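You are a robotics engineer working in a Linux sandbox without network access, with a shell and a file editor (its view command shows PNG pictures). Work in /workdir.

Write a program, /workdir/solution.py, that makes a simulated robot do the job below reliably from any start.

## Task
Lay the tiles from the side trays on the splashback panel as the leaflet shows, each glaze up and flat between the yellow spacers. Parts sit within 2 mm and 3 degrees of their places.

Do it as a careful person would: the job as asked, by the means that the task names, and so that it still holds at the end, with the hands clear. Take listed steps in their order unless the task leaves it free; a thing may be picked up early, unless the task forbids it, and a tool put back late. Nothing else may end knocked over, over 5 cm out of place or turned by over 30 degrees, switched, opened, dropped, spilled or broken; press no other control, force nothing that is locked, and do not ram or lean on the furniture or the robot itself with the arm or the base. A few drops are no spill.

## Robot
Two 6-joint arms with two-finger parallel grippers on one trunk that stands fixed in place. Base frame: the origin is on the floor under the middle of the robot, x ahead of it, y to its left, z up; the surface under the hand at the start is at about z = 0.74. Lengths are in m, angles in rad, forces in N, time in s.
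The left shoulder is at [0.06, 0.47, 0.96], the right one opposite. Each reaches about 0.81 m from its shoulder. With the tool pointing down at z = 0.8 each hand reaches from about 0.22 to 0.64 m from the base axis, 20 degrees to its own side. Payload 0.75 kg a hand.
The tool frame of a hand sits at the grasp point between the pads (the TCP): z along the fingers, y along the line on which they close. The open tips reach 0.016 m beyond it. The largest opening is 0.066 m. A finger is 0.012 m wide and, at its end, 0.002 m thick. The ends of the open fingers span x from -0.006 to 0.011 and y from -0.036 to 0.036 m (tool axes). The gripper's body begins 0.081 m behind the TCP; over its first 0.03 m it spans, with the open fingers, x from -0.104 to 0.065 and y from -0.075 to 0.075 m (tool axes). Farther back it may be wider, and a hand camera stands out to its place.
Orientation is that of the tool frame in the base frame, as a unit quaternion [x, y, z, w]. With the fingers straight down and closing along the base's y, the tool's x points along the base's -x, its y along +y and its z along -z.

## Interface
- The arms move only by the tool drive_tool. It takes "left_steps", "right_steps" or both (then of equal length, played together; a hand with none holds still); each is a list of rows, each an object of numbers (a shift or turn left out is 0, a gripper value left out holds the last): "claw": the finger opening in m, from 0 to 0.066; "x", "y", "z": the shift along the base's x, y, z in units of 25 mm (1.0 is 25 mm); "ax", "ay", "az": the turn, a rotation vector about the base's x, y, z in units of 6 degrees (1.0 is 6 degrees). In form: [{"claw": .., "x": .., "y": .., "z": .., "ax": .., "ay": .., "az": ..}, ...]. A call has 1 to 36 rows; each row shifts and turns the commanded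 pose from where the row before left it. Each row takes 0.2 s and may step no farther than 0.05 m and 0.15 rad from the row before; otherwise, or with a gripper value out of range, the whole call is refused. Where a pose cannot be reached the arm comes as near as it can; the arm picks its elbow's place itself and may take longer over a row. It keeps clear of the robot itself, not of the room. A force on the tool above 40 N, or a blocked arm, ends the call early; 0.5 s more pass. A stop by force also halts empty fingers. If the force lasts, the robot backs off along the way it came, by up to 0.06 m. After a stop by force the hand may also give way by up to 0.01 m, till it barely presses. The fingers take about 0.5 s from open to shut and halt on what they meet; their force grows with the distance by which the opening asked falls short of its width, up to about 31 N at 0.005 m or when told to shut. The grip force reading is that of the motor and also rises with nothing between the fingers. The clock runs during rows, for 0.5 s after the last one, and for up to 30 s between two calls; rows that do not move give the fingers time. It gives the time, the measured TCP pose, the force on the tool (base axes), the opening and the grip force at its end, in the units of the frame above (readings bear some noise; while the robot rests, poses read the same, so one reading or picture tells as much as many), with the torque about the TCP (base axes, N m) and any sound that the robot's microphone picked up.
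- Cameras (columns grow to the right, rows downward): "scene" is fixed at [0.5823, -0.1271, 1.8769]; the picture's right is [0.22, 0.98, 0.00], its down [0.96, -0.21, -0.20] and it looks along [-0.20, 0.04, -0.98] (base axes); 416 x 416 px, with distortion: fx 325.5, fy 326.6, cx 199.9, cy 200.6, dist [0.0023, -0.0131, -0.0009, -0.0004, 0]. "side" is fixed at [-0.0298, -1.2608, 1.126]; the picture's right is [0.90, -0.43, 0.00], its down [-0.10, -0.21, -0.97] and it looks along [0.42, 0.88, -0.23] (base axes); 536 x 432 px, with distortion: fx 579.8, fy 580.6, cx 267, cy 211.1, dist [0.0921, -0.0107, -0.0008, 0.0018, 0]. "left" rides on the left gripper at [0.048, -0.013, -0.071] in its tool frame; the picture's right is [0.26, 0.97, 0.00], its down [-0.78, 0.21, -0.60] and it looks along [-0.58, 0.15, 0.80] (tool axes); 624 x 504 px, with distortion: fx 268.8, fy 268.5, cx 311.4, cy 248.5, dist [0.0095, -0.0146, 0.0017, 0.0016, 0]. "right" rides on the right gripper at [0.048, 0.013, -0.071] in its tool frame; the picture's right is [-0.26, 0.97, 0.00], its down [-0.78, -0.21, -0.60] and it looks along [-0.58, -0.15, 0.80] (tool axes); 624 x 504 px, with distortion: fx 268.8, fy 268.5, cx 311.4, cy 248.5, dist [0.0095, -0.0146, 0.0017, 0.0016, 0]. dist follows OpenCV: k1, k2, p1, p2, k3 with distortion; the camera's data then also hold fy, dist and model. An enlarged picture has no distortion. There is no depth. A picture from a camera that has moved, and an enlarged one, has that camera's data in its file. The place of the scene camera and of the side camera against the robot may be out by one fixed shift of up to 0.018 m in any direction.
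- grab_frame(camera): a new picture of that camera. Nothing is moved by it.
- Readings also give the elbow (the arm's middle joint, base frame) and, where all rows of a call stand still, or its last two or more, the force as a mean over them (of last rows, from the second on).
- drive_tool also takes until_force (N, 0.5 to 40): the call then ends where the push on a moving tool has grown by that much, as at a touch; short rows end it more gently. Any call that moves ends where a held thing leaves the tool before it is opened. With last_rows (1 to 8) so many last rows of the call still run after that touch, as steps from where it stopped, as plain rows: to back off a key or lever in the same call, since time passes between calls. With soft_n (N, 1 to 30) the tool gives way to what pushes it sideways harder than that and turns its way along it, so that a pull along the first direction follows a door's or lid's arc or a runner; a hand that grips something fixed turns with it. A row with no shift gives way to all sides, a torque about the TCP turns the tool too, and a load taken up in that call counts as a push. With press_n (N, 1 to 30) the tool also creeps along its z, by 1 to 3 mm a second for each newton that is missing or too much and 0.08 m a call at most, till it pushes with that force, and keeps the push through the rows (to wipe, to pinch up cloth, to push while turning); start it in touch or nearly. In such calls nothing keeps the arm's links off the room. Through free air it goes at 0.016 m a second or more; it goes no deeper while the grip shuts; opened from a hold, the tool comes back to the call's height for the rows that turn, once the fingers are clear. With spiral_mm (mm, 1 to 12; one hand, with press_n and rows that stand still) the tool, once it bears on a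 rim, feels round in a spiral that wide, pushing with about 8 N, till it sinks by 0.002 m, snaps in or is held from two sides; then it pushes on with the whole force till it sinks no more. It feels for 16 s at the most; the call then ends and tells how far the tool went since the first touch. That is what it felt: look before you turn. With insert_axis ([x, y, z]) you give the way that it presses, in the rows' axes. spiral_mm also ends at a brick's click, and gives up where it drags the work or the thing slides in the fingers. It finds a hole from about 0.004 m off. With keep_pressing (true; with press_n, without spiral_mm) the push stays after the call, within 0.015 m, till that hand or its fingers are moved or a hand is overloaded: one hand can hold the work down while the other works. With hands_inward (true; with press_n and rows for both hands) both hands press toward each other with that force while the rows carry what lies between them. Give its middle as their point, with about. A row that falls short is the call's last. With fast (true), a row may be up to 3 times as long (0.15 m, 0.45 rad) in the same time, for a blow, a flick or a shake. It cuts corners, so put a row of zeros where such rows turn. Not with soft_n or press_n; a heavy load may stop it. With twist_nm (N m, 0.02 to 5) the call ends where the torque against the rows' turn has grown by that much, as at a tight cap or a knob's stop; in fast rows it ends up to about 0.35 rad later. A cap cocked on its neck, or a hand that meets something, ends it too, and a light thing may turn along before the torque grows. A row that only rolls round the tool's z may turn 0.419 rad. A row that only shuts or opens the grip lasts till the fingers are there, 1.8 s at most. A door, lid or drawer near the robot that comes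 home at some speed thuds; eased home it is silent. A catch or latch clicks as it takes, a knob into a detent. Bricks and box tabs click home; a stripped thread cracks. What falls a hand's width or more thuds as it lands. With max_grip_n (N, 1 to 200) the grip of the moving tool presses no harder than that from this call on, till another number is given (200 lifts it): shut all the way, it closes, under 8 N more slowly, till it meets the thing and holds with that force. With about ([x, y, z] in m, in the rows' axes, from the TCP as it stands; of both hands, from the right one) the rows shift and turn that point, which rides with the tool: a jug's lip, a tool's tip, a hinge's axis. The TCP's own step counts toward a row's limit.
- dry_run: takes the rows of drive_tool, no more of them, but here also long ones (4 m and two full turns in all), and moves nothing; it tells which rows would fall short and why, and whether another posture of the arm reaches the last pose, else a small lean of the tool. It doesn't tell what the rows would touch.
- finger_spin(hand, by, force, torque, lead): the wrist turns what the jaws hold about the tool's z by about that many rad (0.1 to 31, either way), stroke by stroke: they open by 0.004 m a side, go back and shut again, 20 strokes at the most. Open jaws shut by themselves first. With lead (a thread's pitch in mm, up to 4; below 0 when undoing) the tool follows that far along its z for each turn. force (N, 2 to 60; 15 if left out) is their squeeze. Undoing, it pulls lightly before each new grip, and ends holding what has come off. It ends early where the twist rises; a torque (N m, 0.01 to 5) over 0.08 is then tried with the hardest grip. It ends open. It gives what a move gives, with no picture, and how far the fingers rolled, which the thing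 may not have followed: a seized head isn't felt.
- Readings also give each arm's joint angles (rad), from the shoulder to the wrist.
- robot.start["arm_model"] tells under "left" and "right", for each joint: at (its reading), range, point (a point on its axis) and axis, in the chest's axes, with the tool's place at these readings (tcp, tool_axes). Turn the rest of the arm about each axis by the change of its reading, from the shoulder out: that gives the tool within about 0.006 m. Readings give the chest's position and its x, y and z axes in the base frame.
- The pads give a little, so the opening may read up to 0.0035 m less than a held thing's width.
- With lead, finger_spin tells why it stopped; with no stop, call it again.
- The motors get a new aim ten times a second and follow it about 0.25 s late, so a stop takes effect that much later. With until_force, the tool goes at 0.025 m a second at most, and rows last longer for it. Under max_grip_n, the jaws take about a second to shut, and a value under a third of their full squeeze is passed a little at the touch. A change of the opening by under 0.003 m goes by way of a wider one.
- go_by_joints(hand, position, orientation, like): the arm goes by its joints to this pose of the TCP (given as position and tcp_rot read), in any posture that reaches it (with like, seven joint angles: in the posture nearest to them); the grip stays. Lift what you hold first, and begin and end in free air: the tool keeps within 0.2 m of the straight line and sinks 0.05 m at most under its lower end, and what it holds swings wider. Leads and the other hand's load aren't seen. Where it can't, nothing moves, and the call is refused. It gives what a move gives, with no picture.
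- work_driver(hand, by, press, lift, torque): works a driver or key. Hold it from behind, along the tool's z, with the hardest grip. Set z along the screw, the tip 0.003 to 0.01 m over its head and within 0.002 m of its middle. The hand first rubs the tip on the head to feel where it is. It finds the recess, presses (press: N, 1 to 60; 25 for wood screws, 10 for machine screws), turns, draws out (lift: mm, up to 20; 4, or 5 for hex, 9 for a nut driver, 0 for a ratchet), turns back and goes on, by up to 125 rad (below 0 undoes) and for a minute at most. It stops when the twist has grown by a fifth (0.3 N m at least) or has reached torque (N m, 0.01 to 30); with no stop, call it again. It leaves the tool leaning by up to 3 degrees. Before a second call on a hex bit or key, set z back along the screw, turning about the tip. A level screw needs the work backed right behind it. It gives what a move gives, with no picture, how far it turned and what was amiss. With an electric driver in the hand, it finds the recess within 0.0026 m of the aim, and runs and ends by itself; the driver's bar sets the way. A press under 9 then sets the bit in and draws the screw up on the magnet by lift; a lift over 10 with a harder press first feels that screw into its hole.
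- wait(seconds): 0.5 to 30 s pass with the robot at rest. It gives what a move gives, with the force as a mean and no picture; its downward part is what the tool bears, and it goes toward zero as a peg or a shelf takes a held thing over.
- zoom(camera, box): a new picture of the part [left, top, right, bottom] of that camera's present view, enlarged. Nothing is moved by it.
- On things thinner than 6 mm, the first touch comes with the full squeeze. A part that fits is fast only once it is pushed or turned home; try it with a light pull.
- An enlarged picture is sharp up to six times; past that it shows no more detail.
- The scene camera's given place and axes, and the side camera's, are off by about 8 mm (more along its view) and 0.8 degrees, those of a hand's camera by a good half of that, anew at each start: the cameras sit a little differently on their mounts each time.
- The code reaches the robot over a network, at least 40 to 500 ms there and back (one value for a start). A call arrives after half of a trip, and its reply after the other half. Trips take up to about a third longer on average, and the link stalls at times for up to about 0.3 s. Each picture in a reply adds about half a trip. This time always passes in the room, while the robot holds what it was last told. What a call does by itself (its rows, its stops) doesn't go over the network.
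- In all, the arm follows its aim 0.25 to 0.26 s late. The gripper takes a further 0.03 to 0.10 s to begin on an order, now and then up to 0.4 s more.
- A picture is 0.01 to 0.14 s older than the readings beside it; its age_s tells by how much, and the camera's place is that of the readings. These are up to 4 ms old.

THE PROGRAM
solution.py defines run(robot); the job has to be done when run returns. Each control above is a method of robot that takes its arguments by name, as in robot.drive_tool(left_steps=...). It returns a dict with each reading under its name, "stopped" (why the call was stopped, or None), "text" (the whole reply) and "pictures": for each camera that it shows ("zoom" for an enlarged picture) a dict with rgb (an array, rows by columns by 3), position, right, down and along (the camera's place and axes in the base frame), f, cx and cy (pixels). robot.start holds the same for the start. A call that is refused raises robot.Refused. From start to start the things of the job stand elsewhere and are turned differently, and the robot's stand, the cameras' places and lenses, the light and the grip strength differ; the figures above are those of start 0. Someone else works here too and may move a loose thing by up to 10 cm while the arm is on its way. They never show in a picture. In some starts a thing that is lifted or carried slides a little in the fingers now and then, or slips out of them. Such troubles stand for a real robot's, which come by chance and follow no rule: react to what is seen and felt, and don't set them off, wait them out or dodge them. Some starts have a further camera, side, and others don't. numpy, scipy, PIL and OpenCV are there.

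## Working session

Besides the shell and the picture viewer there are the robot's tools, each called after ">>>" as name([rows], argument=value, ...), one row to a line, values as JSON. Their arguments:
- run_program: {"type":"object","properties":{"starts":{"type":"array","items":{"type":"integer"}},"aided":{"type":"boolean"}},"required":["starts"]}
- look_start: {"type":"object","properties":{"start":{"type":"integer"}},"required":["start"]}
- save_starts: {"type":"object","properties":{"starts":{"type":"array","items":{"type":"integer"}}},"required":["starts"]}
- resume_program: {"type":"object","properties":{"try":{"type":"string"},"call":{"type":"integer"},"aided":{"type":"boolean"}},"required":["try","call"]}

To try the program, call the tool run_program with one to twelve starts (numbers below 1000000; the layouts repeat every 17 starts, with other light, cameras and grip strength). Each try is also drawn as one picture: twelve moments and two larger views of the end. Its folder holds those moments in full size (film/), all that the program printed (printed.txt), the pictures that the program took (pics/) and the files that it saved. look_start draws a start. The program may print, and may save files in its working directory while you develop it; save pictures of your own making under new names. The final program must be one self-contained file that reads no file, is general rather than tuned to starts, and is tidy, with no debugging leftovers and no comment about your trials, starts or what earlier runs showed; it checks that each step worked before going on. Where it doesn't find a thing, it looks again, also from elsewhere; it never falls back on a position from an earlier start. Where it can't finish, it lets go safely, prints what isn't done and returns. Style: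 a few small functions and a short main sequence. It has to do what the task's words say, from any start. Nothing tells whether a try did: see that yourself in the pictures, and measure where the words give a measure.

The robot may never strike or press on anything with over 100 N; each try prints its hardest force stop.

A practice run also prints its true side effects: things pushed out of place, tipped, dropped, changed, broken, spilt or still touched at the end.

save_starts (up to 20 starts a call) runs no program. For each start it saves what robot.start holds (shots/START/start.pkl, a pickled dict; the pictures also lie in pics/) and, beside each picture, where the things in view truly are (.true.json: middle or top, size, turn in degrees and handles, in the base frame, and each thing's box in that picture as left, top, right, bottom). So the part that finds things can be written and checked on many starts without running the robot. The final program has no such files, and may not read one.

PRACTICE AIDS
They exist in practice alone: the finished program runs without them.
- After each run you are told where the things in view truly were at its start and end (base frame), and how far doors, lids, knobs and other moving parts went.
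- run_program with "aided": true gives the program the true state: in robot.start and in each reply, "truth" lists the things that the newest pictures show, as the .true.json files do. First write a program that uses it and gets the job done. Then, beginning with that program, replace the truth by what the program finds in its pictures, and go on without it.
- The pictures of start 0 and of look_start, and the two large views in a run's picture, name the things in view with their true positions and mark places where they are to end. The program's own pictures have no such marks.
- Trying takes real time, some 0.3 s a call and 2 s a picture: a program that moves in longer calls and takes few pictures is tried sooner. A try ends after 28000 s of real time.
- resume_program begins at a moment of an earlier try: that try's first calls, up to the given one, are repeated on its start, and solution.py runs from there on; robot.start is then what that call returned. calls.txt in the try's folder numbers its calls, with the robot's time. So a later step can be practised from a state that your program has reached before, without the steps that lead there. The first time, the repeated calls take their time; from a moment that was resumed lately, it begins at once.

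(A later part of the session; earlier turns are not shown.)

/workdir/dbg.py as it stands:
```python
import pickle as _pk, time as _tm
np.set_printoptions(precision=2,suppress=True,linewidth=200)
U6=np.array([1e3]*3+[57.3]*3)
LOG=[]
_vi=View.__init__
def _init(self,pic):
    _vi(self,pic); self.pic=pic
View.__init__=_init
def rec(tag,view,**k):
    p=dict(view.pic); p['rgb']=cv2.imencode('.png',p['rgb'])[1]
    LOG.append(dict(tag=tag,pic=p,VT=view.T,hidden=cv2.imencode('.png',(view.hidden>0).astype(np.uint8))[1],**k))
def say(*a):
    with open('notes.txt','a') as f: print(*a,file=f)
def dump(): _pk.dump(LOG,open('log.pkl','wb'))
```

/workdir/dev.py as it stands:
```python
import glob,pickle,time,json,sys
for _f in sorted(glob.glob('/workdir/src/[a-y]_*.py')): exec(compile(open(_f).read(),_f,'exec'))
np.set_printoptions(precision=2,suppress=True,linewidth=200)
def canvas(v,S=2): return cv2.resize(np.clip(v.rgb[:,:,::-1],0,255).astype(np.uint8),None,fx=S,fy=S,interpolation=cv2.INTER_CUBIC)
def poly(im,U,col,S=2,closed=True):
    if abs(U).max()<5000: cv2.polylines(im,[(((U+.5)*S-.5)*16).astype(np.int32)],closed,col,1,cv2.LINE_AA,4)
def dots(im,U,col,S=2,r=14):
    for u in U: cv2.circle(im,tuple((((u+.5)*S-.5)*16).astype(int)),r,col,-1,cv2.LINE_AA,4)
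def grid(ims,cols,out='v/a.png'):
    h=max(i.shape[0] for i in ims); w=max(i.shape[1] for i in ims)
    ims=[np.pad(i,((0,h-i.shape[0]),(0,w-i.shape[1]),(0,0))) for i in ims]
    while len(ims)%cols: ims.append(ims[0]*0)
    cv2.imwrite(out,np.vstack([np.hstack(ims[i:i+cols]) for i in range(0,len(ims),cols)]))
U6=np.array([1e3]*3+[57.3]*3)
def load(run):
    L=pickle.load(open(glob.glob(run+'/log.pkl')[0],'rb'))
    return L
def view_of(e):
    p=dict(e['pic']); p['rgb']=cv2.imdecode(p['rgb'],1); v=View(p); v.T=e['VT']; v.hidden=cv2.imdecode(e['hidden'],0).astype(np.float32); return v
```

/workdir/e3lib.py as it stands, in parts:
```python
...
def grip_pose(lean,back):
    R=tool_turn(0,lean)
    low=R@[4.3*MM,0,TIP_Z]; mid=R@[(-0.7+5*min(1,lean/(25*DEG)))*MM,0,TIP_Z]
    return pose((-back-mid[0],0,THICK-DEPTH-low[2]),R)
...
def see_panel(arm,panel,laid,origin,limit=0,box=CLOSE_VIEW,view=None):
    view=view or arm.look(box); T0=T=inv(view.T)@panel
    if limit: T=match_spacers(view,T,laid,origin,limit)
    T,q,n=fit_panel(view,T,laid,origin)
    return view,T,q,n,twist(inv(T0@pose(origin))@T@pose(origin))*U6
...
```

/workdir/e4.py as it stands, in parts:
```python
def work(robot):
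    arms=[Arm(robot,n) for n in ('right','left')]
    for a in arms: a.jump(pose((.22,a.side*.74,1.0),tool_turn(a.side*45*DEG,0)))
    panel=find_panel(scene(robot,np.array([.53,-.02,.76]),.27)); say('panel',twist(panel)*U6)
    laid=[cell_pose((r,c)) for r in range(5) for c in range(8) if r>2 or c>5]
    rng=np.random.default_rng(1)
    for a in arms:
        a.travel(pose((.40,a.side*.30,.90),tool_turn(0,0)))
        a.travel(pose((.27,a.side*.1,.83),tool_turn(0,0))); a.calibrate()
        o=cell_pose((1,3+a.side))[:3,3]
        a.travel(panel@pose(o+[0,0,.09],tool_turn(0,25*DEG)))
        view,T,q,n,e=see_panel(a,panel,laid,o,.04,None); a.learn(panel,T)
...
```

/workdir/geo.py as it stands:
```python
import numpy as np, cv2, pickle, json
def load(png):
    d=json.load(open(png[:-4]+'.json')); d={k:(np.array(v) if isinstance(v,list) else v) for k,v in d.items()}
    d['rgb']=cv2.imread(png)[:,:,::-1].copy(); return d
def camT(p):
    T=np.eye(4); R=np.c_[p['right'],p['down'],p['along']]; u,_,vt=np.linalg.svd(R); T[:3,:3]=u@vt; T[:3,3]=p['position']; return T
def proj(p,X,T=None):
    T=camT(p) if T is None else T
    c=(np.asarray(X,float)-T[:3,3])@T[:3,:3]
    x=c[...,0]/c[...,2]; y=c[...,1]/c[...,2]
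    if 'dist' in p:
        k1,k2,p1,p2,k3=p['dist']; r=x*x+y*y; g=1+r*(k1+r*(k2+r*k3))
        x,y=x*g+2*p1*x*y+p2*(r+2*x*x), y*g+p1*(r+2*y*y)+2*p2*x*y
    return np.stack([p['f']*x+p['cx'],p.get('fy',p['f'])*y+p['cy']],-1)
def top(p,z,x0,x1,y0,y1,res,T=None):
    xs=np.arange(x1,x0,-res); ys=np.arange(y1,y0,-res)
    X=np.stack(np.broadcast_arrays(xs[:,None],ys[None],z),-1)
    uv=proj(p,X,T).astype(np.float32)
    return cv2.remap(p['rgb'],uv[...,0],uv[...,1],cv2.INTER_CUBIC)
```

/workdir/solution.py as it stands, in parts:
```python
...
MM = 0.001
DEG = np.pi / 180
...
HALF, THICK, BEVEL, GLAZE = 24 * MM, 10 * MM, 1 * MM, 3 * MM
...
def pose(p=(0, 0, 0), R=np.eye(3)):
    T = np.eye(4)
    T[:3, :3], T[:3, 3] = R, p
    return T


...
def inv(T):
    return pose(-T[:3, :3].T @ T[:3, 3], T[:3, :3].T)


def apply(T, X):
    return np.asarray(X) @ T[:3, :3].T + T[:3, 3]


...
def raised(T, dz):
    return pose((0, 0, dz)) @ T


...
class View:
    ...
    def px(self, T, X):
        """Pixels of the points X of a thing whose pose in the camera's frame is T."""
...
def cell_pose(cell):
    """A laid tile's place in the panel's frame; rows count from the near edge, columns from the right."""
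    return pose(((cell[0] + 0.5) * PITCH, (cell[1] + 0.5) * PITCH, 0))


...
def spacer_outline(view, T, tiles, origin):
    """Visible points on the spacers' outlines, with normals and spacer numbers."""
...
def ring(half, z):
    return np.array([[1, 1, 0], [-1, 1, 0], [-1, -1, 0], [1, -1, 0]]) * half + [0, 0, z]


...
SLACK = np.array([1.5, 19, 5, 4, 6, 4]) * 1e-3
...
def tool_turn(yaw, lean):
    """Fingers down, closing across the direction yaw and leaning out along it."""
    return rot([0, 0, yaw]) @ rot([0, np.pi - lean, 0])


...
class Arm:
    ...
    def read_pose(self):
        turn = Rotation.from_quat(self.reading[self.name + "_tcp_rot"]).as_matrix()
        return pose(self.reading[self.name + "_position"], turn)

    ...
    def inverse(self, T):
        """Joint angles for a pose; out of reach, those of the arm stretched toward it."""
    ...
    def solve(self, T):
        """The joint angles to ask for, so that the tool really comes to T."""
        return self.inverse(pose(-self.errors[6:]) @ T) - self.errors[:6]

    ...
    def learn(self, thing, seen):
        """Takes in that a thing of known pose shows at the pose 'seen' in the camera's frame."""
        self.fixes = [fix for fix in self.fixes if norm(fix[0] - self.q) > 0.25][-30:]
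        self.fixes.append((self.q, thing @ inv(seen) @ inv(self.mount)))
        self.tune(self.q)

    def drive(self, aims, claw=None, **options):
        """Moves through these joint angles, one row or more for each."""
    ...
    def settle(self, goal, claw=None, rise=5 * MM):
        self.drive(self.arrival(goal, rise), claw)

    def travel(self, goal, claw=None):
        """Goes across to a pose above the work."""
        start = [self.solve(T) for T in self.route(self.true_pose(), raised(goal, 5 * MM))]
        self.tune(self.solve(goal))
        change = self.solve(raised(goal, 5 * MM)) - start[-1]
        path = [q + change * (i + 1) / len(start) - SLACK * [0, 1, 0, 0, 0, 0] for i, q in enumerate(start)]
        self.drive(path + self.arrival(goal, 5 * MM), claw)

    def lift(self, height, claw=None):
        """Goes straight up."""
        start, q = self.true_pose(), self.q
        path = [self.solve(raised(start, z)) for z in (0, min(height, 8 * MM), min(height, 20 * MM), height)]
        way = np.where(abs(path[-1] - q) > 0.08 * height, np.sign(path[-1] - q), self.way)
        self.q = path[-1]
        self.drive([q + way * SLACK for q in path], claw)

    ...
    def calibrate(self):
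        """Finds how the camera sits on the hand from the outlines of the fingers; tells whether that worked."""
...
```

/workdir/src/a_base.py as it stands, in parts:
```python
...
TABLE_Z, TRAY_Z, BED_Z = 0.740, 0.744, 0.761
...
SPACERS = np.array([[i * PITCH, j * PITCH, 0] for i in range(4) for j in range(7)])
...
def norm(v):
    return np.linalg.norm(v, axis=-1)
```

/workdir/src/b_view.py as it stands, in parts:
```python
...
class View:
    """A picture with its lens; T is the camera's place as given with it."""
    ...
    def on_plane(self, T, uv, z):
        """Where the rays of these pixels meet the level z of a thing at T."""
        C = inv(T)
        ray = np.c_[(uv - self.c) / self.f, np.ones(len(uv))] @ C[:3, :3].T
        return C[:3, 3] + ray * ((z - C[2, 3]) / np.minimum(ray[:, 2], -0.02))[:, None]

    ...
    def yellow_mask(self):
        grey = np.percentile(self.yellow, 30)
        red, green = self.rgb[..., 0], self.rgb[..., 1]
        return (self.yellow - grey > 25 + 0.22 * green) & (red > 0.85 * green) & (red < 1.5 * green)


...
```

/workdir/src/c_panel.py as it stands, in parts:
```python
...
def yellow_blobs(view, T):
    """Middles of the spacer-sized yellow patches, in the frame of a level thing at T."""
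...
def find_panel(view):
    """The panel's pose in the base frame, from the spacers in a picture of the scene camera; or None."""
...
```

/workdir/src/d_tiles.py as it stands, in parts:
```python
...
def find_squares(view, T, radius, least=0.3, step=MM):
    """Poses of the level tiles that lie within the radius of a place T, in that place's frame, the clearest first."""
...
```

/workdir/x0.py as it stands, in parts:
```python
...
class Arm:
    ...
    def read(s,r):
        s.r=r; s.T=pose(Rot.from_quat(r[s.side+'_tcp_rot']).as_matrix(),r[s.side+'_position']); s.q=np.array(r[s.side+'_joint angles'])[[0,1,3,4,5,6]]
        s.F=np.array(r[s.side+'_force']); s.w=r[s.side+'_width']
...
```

```bash
cd /workdir && python3 - <<'EOF'
s=open('e4.py').read()
i=s.index("    for a in arms:\n        a.travel(pose((.40")
open('e5.py','w').write(s[:i]+'''    for a in arms[:1]:
        a.travel(pose((.40,a.side*.30,.90),tool_turn(0,0)))
        a.travel(pose((.27,a.side*.1,.83),tool_turn(0,0))); a.calibrate()
        o=cell_pose((1,3+a.side))[:3,3]
        a.travel(panel@pose(o+[0,0,.09],tool_turn(0,25*DEG)))
        view,T,q,n,e=see_panel(a,panel,laid,o,.04,None); a.learn(panel,T)
        o=cell_pose((1,2))[:3,3]; goal=panel@pose(o+[0,0,.03])@grip_pose(25*DEG,0)
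        a.travel(raised(goal,.015)); view,T,q,n,e=see_panel(a,panel,laid,o,.02); a.learn(panel,T)
        a.settle(goal); view,T,q,n,e=see_panel(a,panel,laid,o); a.learn(panel,T); q0=a.q.copy(); w=a.way
        def note(tag):
            view,T,q,n,e=see_panel(a,panel,laid,o); seen=panel@inv(T)@inv(a.mount)
            r=np.array(a.reading['right_joint angles'])[[0,1,3,4,5,6]]
            say(tag,'%.2f'%q,'aim',np.round((a.aim-q0)*1e3,1),'read',np.round((a.inverse(a.read_pose())-q0)*1e3,1),'seen',np.round((a.solve(seen)-q0)*1e3,1),np.round((seen-goal)[:3,3]*1e3,1))
        B=np.array([4,21,10,10,10,10])*1e-3
        for k in range(8):
            up=a.solve(raised(goal,.007)); aim=q0+w*SLACK
            a.drive([up-w*B,up-w*B,up+w*SLACK,(up+q0)/2+w*SLACK,aim,aim,aim]); note('same')
        for k in range(3): a.drive([aim]*2); note('hold')
        for d in [0.5]*8+[-.5]*16:
            a.drive([a.aim+np.array([d,0,0,0,0,0])*1e-3]*2); note('waist')
        for d in [1.5]*7+[-1.5]*14:
            a.drive([a.aim+np.array([0,0,0,0,d,0])*1e-3]*2); note('q5')
        a.lift(.05)
''')
EOF
cat src/[a-y]_*.py dbg.py e3lib.py e5.py > solution.py
cat > t_z.py <<'EOF'
from dev import *
L=load('runs/008_start0'); ims=[]
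for e in L:
    v=view_of(e); im=canvas(v,1); im=(255*(im/255.)**.75).astype(np.uint8); T=e['PT']
    if e['tag'].endswith('z'):
        for r in range(5):
            for c in range(8):
                if (r>2 or c>5) and apply(T@cell_pose((r,c)),[0,0,0])[2]>.04:
                    for z in (0,7): poly(im,v.px(T@cell_pose((r,c)),ring(HALF,z*MM)),(0,0,255),1)
        X,n,k=spacer_outline(v,T,[],np.zeros(3)); dots(im,v.px(T,X),(255,0,255),1,8)
        ims.append(im)
grid(ims[:2]+ims[3:7],3)
EOF
python3 t_z.py; ls runs/008_start9/pics
```

```text
000_left.json
000_left.png
000_right.json
000_right.png
000_scene.json
000_scene.png
000_side.json
000_side.png
004_zoom.json
004_zoom.png
```

>>> run_program(starts=[0])

```text
start 0: the program ran to its end; ended at 112 s after 128 calls; force stops 0; side effects: none; picture: runs/009_start0/film.png
truly, at the start (base frame, m): small black tile middle [0.517, 0.326, 0.749], turned -76.0 degrees; small black tile middle [0.446, 0.31, 0.749], turned -77.0 degrees; small black tile middle [0.376, 0.293, 0.749], turned -77.0 degrees; small blue tile middle [0.5, 0.395, 0.749], turned -80.0 degrees; small blue tile middle [0.43, 0.379, 0.749], turned -78.0 degrees; small blue tile middle [0.361, 0.363, 0.749], turned -76.0 degrees; small white tile middle [0.621, -0.478, 0.749], turned -77.0 degrees; small white tile middle [0.55, -0.495, 0.749], turned -77.0 degrees; small white tile middle [0.482, -0.512, 0.749], turned -79.0 degrees; small white tile middle [0.411, -0.528, 0.749], turned -79.0 degrees; small white tile middle [0.603, -0.408, 0.749], turned -74.0 degrees; small white tile middle [0.532, -0.425, 0.749], turned -77.0 degrees; small white tile middle [0.465, -0.442, 0.749], turned -75.0 degrees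; small white tile middle [0.395, -0.459, 0.749], turned -78.0 degrees; small white tile middle [0.586, -0.34, 0.749], turned -76.0 degrees; small white tile middle [0.517, -0.357, 0.749], turned -75.0 degrees
truly, at the end (base frame, m): small black tile middle [0.517, 0.326, 0.749], turned -76.0 degrees; small black tile middle [0.446, 0.31, 0.749], turned -77.0 degrees; small black tile middle [0.376, 0.293, 0.749], turned -77.0 degrees; small blue tile middle [0.5, 0.395, 0.749], turned -80.0 degrees; small blue tile middle [0.43, 0.379, 0.749], turned -78.0 degrees; small blue tile middle [0.361, 0.363, 0.749], turned -76.0 degrees; small white tile middle [0.621, -0.478, 0.749], turned -77.0 degrees; small white tile middle [0.55, -0.495, 0.749], turned -77.0 degrees; small white tile middle [0.482, -0.512, 0.749], turned -79.0 degrees; small white tile middle [0.411, -0.528, 0.749], turned -79.0 degrees; small white tile middle [0.603, -0.408, 0.749], turned -74.0 degrees; small white tile middle [0.532, -0.425, 0.749], turned -77.0 degrees; small white tile middle [0.465, -0.442, 0.749], turned -75.0 degrees; small white tile middle [0.395, -0.459, 0.749], turned -78.0 degrees; small white tile middle [0.586, -0.34, 0.749], turned -76.0 degrees; small white tile middle [0.517, -0.357, 0.749], turned -75.0 degrees
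```

```bash
cd /workdir && cat runs/009_*/notes.txt
```

```text
panel [ 425.44 -217.82  761.      0.      0.      0.93]
same 1.00 aim [ 1.5 19.   5.  -4.  -6.   4. ] read [-0.1 26.1  6.7 -1.9 -1.3  7.7] seen [ 0.4  0.4  0.2 -4.   2.1 11.6] [ 0.3 -0.8 -0.6]
same 0.99 aim [ 1.5 19.   5.  -4.  -6.   4. ] read [ 0.2 27.6  3.4 -2.2  1.8  5.3] seen [ 0.5  1.9 -3.5 -2.3  5.6  7.3] [ 0.4 -0.5 -0.5]
same 0.99 aim [ 1.5 19.   5.  -4.  -6.   4. ] read [ 0.6 24.4 12.4  3.9 -1.6 -2.5] seen [ 0.4 -0.9  3.8  5.3  4.3 -2.5] [-1.7 -1.2 -1.6]
same 1.00 aim [ 1.5 19.   5.  -4.  -6.   4. ] read [-0.7 25.1  5.3 -5.4 -2.   5. ] seen [-0.8 -0.3 -3.  -3.1  3.4  4.4] [ 1.3 -0.6  0.7]
same 0.99 aim [ 1.5 19.   5.  -4.  -6.   4. ] read [ 2.4 19.2 16.  -1.8 -5.   7.2] seen [ 2.7 -6.   7.8 -0.9  0.6  9.7] [-1.9 -0.4  0.5]
same 1.00 aim [ 1.5 19.   5.  -4.  -6.   4. ] read [-1.4 18.7 18.7  3.8 -7.7  5. ] seen [-1.3 -6.2 10.2  3.8 -2.3  6.1] [-1.2 -1.9 -0.3]
same 0.99 aim [ 1.5 19.   5.  -4.  -6.   4. ] read [-0.1 22.7 12.3 -1.  -5.8  4.3] seen [ 0.7 -2.7  5.1 -2.5 -0.4  9.4] [-0.5 -0.9 -0.4]
same 0.99 aim [ 1.5 19.   5.  -4.  -6.   4. ] read [-0.8 18.3 14.6 -2.6 -4.7  6.1] seen [-0.1 -6.6  6.8 -4.3 -0.4 10.8] [-0.  -1.4  1.4]
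hold 0.99 aim [ 1.5 19.   5.  -4.  -6.   4. ] read [-0.2 19.2 14.3 -4.2 -3.2  7.5] seen [ 0.1 -6.4  8.  -5.3 -1.4 11.5] [-0.2 -1.5  1. ]
hold 0.99 aim [ 1.5 19.   5.  -4.  -6.   4. ] read [ 0.5 19.9 14.8 -4.9 -4.1  9. ] seen [ 0.1 -6.   8.2 -4.8 -1.3 11. ] [-0.3 -1.6  0.6]
hold 0.99 aim [ 1.5 19.   5.  -4.  -6.   4. ] read [ 0.5 20.  15.9 -5.4 -5.   9.7] seen [ 0.3 -5.6  8.7 -5.2 -1.6 11.4] [-0.5 -1.6  0.3]
waist 0.99 aim [ 2. 19.  5. -4. -6.  4.] read [-1.  19.1 18.1 -1.6 -8.1  4.7] seen [ 0.2 -5.2  8.6 -4.6 -1.3 10.8] [-0.6 -1.7  0. ]
waist 0.99 aim [ 2.5 19.   5.  -4.  -6.   4. ] read [ 1.3 20.6 15.6 -3.  -4.6  6.9] seen [ 1.7 -4.9  9.3 -5.4 -1.8 10.6] [-1.2 -1.2 -0.3]
waist 0.99 aim [ 3. 19.  5. -4. -6.  4.] read [ 1.3 20.6 16.6 -3.5 -5.5  7.6] seen [ 1.8 -4.5  9.1 -5.  -1.5 10.4] [-1.3 -1.2 -0.5]
waist 0.98 aim [ 3.5 19.   5.  -4.  -6.   4. ] read [ 1.4 20.7 17.1 -3.8 -6.1  8.1] seen [ 1.8 -4.2  9.5 -5.3 -1.8 10.5] [-1.4 -1.3 -0.8]
waist 0.99 aim [ 4. 19.  5. -4. -6.  4.] read [ 3.  22.5 15.2 -5.1 -3.9  8. ] seen [ 3.4 -3.9 10.  -5.8 -2.1 11. ] [-2.  -0.7 -1. ]
waist 0.99 aim [ 4.5 19.   5.  -4.  -6.   4. ] read [ 2.9 22.6 16.5 -2.9 -4.9  4.9] seen [ 3.4 -3.  10.2 -6.  -2.4 10.9] [-2.1 -0.8 -1.6]
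waist 0.99 aim [ 5. 19.  5. -4. -6.  4.] read [ 2.9 23.  16.6 -3.1 -5.2  5.2] seen [ 3.5 -2.5  9.8 -5.8 -2.  10.8] [-2.1 -0.8 -1.8]
waist 0.99 aim [ 5.5 19.   5.  -4.  -6.   4. ] read [ 3.6 22.9 18.2 -6.6 -6.8 10.6] seen [ 3.6 -2.2 10.  -5.9 -2.2 10.8] [-2.2 -0.8 -2. ]
waist 0.98 aim [ 5. 19.  5. -4. -6.  4.] read [ 3.8 22.8 18.7 -6.8 -7.1 11.1] seen [ 3.7 -1.8  9.7 -6.  -2.  10.9] [-2.3 -0.8 -2.1]
waist 0.99 aim [ 4.5 19.   5.  -4.  -6.   4. ] read [ 3.9 23.6 18.4 -7.  -7.4 11.4] seen [ 3.8 -1.7 10.1 -6.2 -2.4 11. ] [-2.3 -0.8 -2.3]
waist 0.98 aim [ 4. 19.  5. -4. -6.  4.] read [ 4.1 23.7 18.9 -7.3 -8.  12. ] seen [ 4.  -1.3 10.  -6.5 -2.1 11.3] [-2.4 -0.8 -2.5]
waist 0.98 aim [ 3.5 19.   5.  -4.  -6.   4. ] read [ 4.1 23.9 18.9 -7.4 -8.2 12.1] seen [ 3.9 -1.   9.6 -5.9 -1.7 10.8] [-2.4 -0.8 -2.6]
waist 0.99 aim [ 3. 19.  5. -4. -6.  4.] read [ 4.1 23.8 19.8 -7.5 -9.3 10.5] seen [ 4.  -0.7  9.6 -6.  -1.7 10.7] [-2.5 -0.8 -2.8]
waist 0.99 aim [ 2.5 19.   5.  -4.  -6.   4. ] read [ 3.6 24.4 18.6 -7.1 -8.9  9.6] seen [ 4.  -0.5  9.9 -6.4 -2.3 11. ] [-2.5 -0.8 -2.9]
waist 0.99 aim [ 2. 19.  5. -4. -6.  4.] read [ 4.1 25.5 16.8 -8.1 -6.3 10.2] seen [ 4.1 -0.4 10.  -6.7 -2.6 11.2] [-2.5 -0.8 -3. ]
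waist 0.99 aim [ 1.5 19.   5.  -4.  -6.   4. ] read [ 4.1 26.2 15.9 -8.1 -6.1 10. ] seen [ 4.   0.1  9.6 -6.1 -2.8  9.9] [-2.4 -0.7 -3.1]
waist 0.98 aim [ 1. 19.  5. -4. -6.  4.] read [ 4.  26.3 16.5 -8.3 -6.8 10.3] seen [ 3.9  0.4  9.4 -5.8 -2.7  9.7] [-2.4 -0.7 -3.3]
waist 0.99 aim [ 0.5 19.   5.  -4.  -6.   4. ] read [ 3.7 25.8 17.2 -4.7 -8.   8. ] seen [ 3.9  0.6  9.7 -5.7 -3.  10.2] [-2.5 -0.8 -3.5]
waist 0.99 aim [ 0. 19.  5. -4. -6.  4.] read [ 4.1 26.8 15.9 -5.9 -5.9  8.7] seen [ 3.8  0.9  9.7 -5.4 -3.  10. ] [-2.5 -0.8 -3.7]
waist 0.99 aim [-0.5 19.   5.  -4.  -6.   4. ] read [  2.1  25.2  20.3  -5.3 -10.8   7.8] seen [ 2.2  0.8 10.1 -3.8 -3.6  8.2] [-2.2 -1.4 -3.8]
waist 0.99 aim [-1. 19.  5. -4. -6.  4.] read [  1.9  25.5  19.9  -5.2 -10.9   7.6] seen [ 2.2  1.  10.4 -4.3 -4.   8.5] [-2.1 -1.4 -4. ]
waist 0.98 aim [-1.5 19.   5.  -4.  -6.   4. ] read [ 0.9 26.6 17.7 -3.2 -7.6  4.4] seen [ 1.1  1.2 10.4 -4.  -4.   7.6] [-1.8 -1.9 -4.1]
waist 0.98 aim [-2. 19.  5. -4. -6.  4.] read [ 0.8 27.2 16.9 -3.4 -7.   6.4] seen [ 1.   1.5 10.  -3.6 -3.8  7.3] [-1.7 -1.9 -4.2]
waist 0.98 aim [-2.5 19.   5.  -4.  -6.   4. ] read [ 1.  27.1 16.3 -3.2 -6.4  6.2] seen [ 0.9  1.5 10.  -3.5 -3.9  7.2] [-1.7 -1.9 -4.2]
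q5 0.98 aim [-2.5 19.   5.  -4.  -4.5  4. ] read [-0.1 26.7 17.4 -2.9 -7.8  3.3] seen [-0.1  1.7 10.2 -3.1 -4.   5.3] [-1.4 -2.4 -4.4]
q5 0.99 aim [-2.5 19.   5.  -4.  -3.   4. ] read [-0.2 26.8 17.9 -3.1 -8.5  3.5] seen [-0.3  1.8 10.5 -2.8 -4.3  4.9] [-1.4 -2.5 -4.5]
q5 0.92 aim [-2.5 19.   5.  -4.  -1.5  4. ] read [ -1.   26.   23.7  -2.  -12.1   3.6] seen [-0.5  2.2 13.1 -2.  -4.   6. ] [-2.1 -3.2 -5.6]
q5 0.23 aim [-2.5 19.   5.  -4.  -0.   4. ] read [-1.5 26.8 21.9 -0.8 -8.   5.6] seen [ -2.5  -3.2  21.2  -2.1 -15.1   9.9] [-1.6 -3.5 -4.7]
q5 0.07 aim [-2.5 19.   5.  -4.   1.5  4. ] read [-1.4 28.2 16.   3.8  4.9 -4.5] seen [ -4.1 -16.9  31.9   7.3 -24.6  -4.7] [-2.3 -2.9 -0.4]
q5 0.07 aim [-2.5 19.   5.  -4.   3.   4. ] read [-1.4 28.5 15.1  4.   5.5 -4.9] seen [ -4.4 -16.2  30.7   7.5 -24.5  -6.4] [-2.  -2.8 -0.4]
q5 0.07 aim [-2.5 19.   5.  -4.   4.5  4. ] read [-1.4 29.  14.2  4.2  5.9 -5.1] seen [ -4.4 -16.1  30.2   7.3 -24.3  -5.5] [-1.9 -2.8 -0.4]
q5 0.07 aim [-2.5 19.   5.  -4.   3.   4. ] read [-1.6 29.2 13.8  4.3  6.  -5.4] seen [ -4.4 -15.8  30.    6.9 -24.6  -5.6] [-1.8 -2.7 -0.4]
q5 0.07 aim [-2.5 19.   5.  -4.   1.5  4. ] read [-1.7 29.4 13.3  4.4  6.1 -5.7] seen [ -4.7 -16.   30.1   7.7 -24.9  -6. ] [-1.8 -2.8 -0.4]
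q5 0.06 aim [-2.5 19.   5.  -4.  -0.   4. ] read [-1.8 28.6 12.9  3.5  5.  -3.1] seen [ -5.  -14.5  24.4   9.4 -21.2  -8.5] [-1.1 -2.2  0.3]
q5 0.07 aim [-2.5 19.   5.  -4.  -1.5  4. ] read [-1.6 28.8 12.5  3.6  5.2 -3.1] seen [ -4.8 -14.9  25.5   8.1 -22.4  -7. ] [-1.1 -2.2  0.3]
q5 0.99 aim [-2.5 19.   5.  -4.  -3.   4. ] read [-2.6 28.9 12.8  1.1 -4.7  1.5] seen [-1.5  4.   4.2 -0.6  1.3  4.7] [-0.6 -2.6 -4.1]
q5 0.98 aim [-2.5 19.   5.  -4.  -4.5  4. ] read [-2.6 28.6 13.7  0.9 -5.3  1.9] seen [-1.5  4.2  4.4 -0.6  1.2  4.6] [-0.6 -2.6 -4.3]
q5 0.99 aim [-2.5 19.   5.  -4.  -6.   4. ] read [-2.6 28.9 13.8  0.7 -5.7  2.1] seen [-1.5  4.5  4.2 -0.6  1.3  4.6] [-0.6 -2.6 -4.4]
q5 0.99 aim [-2.5 19.   5.  -4.  -7.5  4. ] read [-2.7 29.1 13.4  0.8 -5.5  1.8] seen [-1.5  4.7  4.2 -0.8  1.1  4.7] [-0.6 -2.6 -4.5]
q5 0.98 aim [-2.5 19.   5.  -4.  -9.   4. ] read [-2.7 29.3 13.4  0.7 -5.7  1.9] seen [-1.6  4.9  3.6 -0.5  1.2  4.4] [-0.5 -2.5 -4.5]
q5 0.99 aim [ -2.5  19.    5.   -4.  -10.5   4. ] read [-2.6 29.8 12.   1.  -4.9  1.6] seen [-1.6  5.1  3.2 -0.6  1.1  4.4] [-0.4 -2.4 -4.4]
q5 0.99 aim [ -2.5  19.    5.   -4.  -12.    4. ] read [-2.  29.7 13.  -2.4 -6.5  4.7] seen [-1.4  5.5  2.4 -1.   1.4  4.9] [-0.3 -2.3 -4.4]
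q5 0.99 aim [ -2.5  19.    5.   -4.  -13.5   4. ] read [-2.  30.  12.1 -2.1 -6.   4.3] seen [-1.4  5.9  1.7 -0.9  1.7  4.9] [-0.2 -2.2 -4.4]
q5 0.99 aim [ -2.5  19.    5.   -4.  -15.    4. ] read [ -1.2  31.6   9.8   0.7 -13.2   2.7] seen [-1.4  6.   1.9 -1.3 -9.4  5.2] [ 0.7 -0.3 -4.1]
q5 0.99 aim [ -2.5  19.    5.   -4.  -16.5   4. ] read [ -1.5  31.3  10.5  -1.8 -14.7   4.3] seen [-1.3  6.1  2.5 -2.  -9.7  5.3] [ 0.6 -0.5 -4.2]
```

View /workdir/v/a.png

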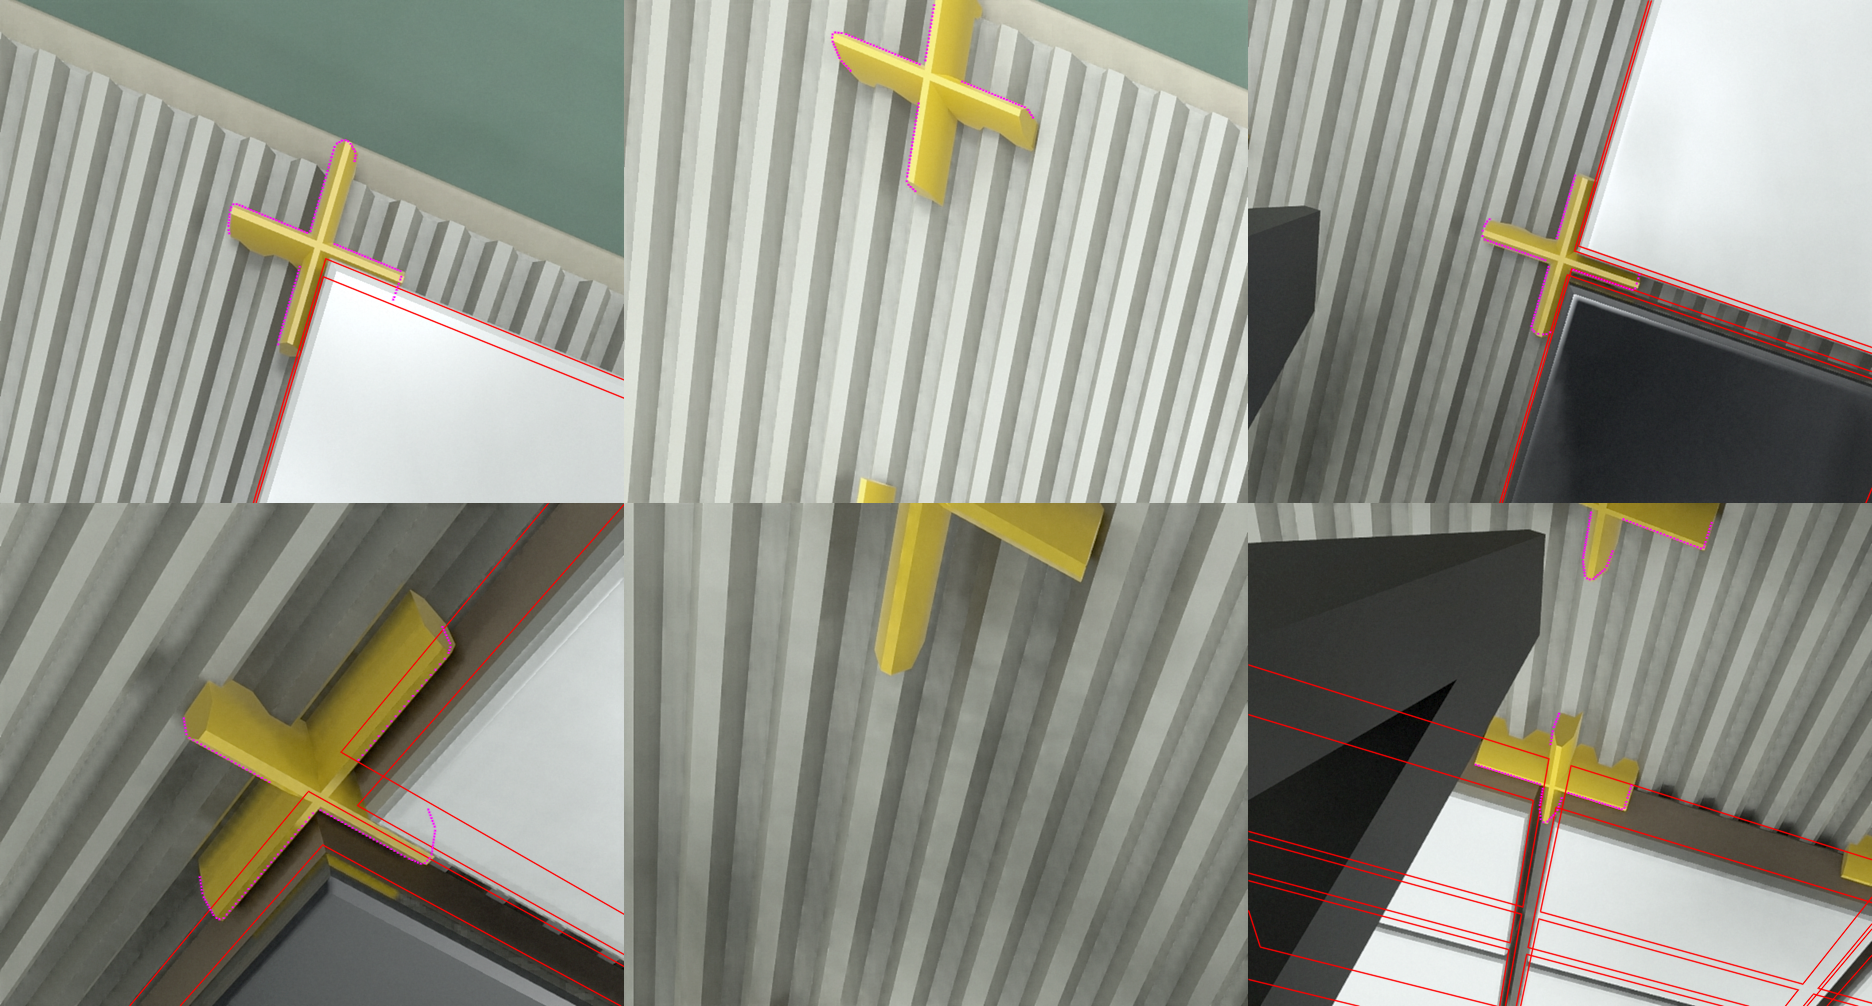

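```bash
cd /workdir && cat > t_pitch.py <<'EOF'
from dev import *
for f in sorted(glob.glob('runs/005_*/log.pkl')):
    P=pickle.load(open(f,'rb')); s=f.split('start')[1].split('/')[0]
    tr=np.array([t['centre'] for t in json.load(open(f'shots/{s}/pics/000_scene.true.json'))['things']])
    A=[];B=[]
    for p in P:
        if p['tag'] in('rtray','ltray'):
            v=View(p); c=v.on_plane(inv(v.T),v.size[None]/2,TRAY_Z)[0]
            for W,sc in find_squares(v,inv(v.T)@pose(c),.24):
                X=c+W[:3,3]; d=norm(tr[:,:2]-X[:2])
                if d.min()<.03: A.append(X[:2]); B.append(tr[d.argmin(),:2])
    A=np.array(A)@[1,1j];B=np.array(B)@[1,1j]; k=np.polyfit(A,B,1)[0]
    v=View([p for p in P if p['tag']=='panel'][0]); W=find_panel(v); b=yellow_blobs(v,inv(v.T)@W)[0]; g=norm(b[:,None]-SPACERS); ok=(g.min(1)<.008)&(g.argmin(1)%7<6)&(g.argmin(1)<21)
    m=np.polyfit(SPACERS[g.argmin(1)[ok]]@[1,1j,0],b[ok]@[1,1j,0],1)[0]
    print(s,abs(k),abs(m)*51,abs(m*k)*51)
from geo import load as ld
v=View(ld('runs/008_start9/pics/004_zoom.png')); m=v.yellow_mask(); grid([canvas(v,1.5),cv2.resize(np.dstack([m*255]*3).astype(np.uint8),None,fx=1.5,fy=1.5)],2)
EOF
python3 t_pitch.py
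```

```text
0 1.0071989025638282 51.08986937110165 51.457660362702924
13 1.0175845642560275 50.6128518819663 51.50285682806554
4 1.0139596773685404 50.810307837292136 51.51960334169694
8 0.9980681817275916 51.63686504088884 51.53711200147297
```

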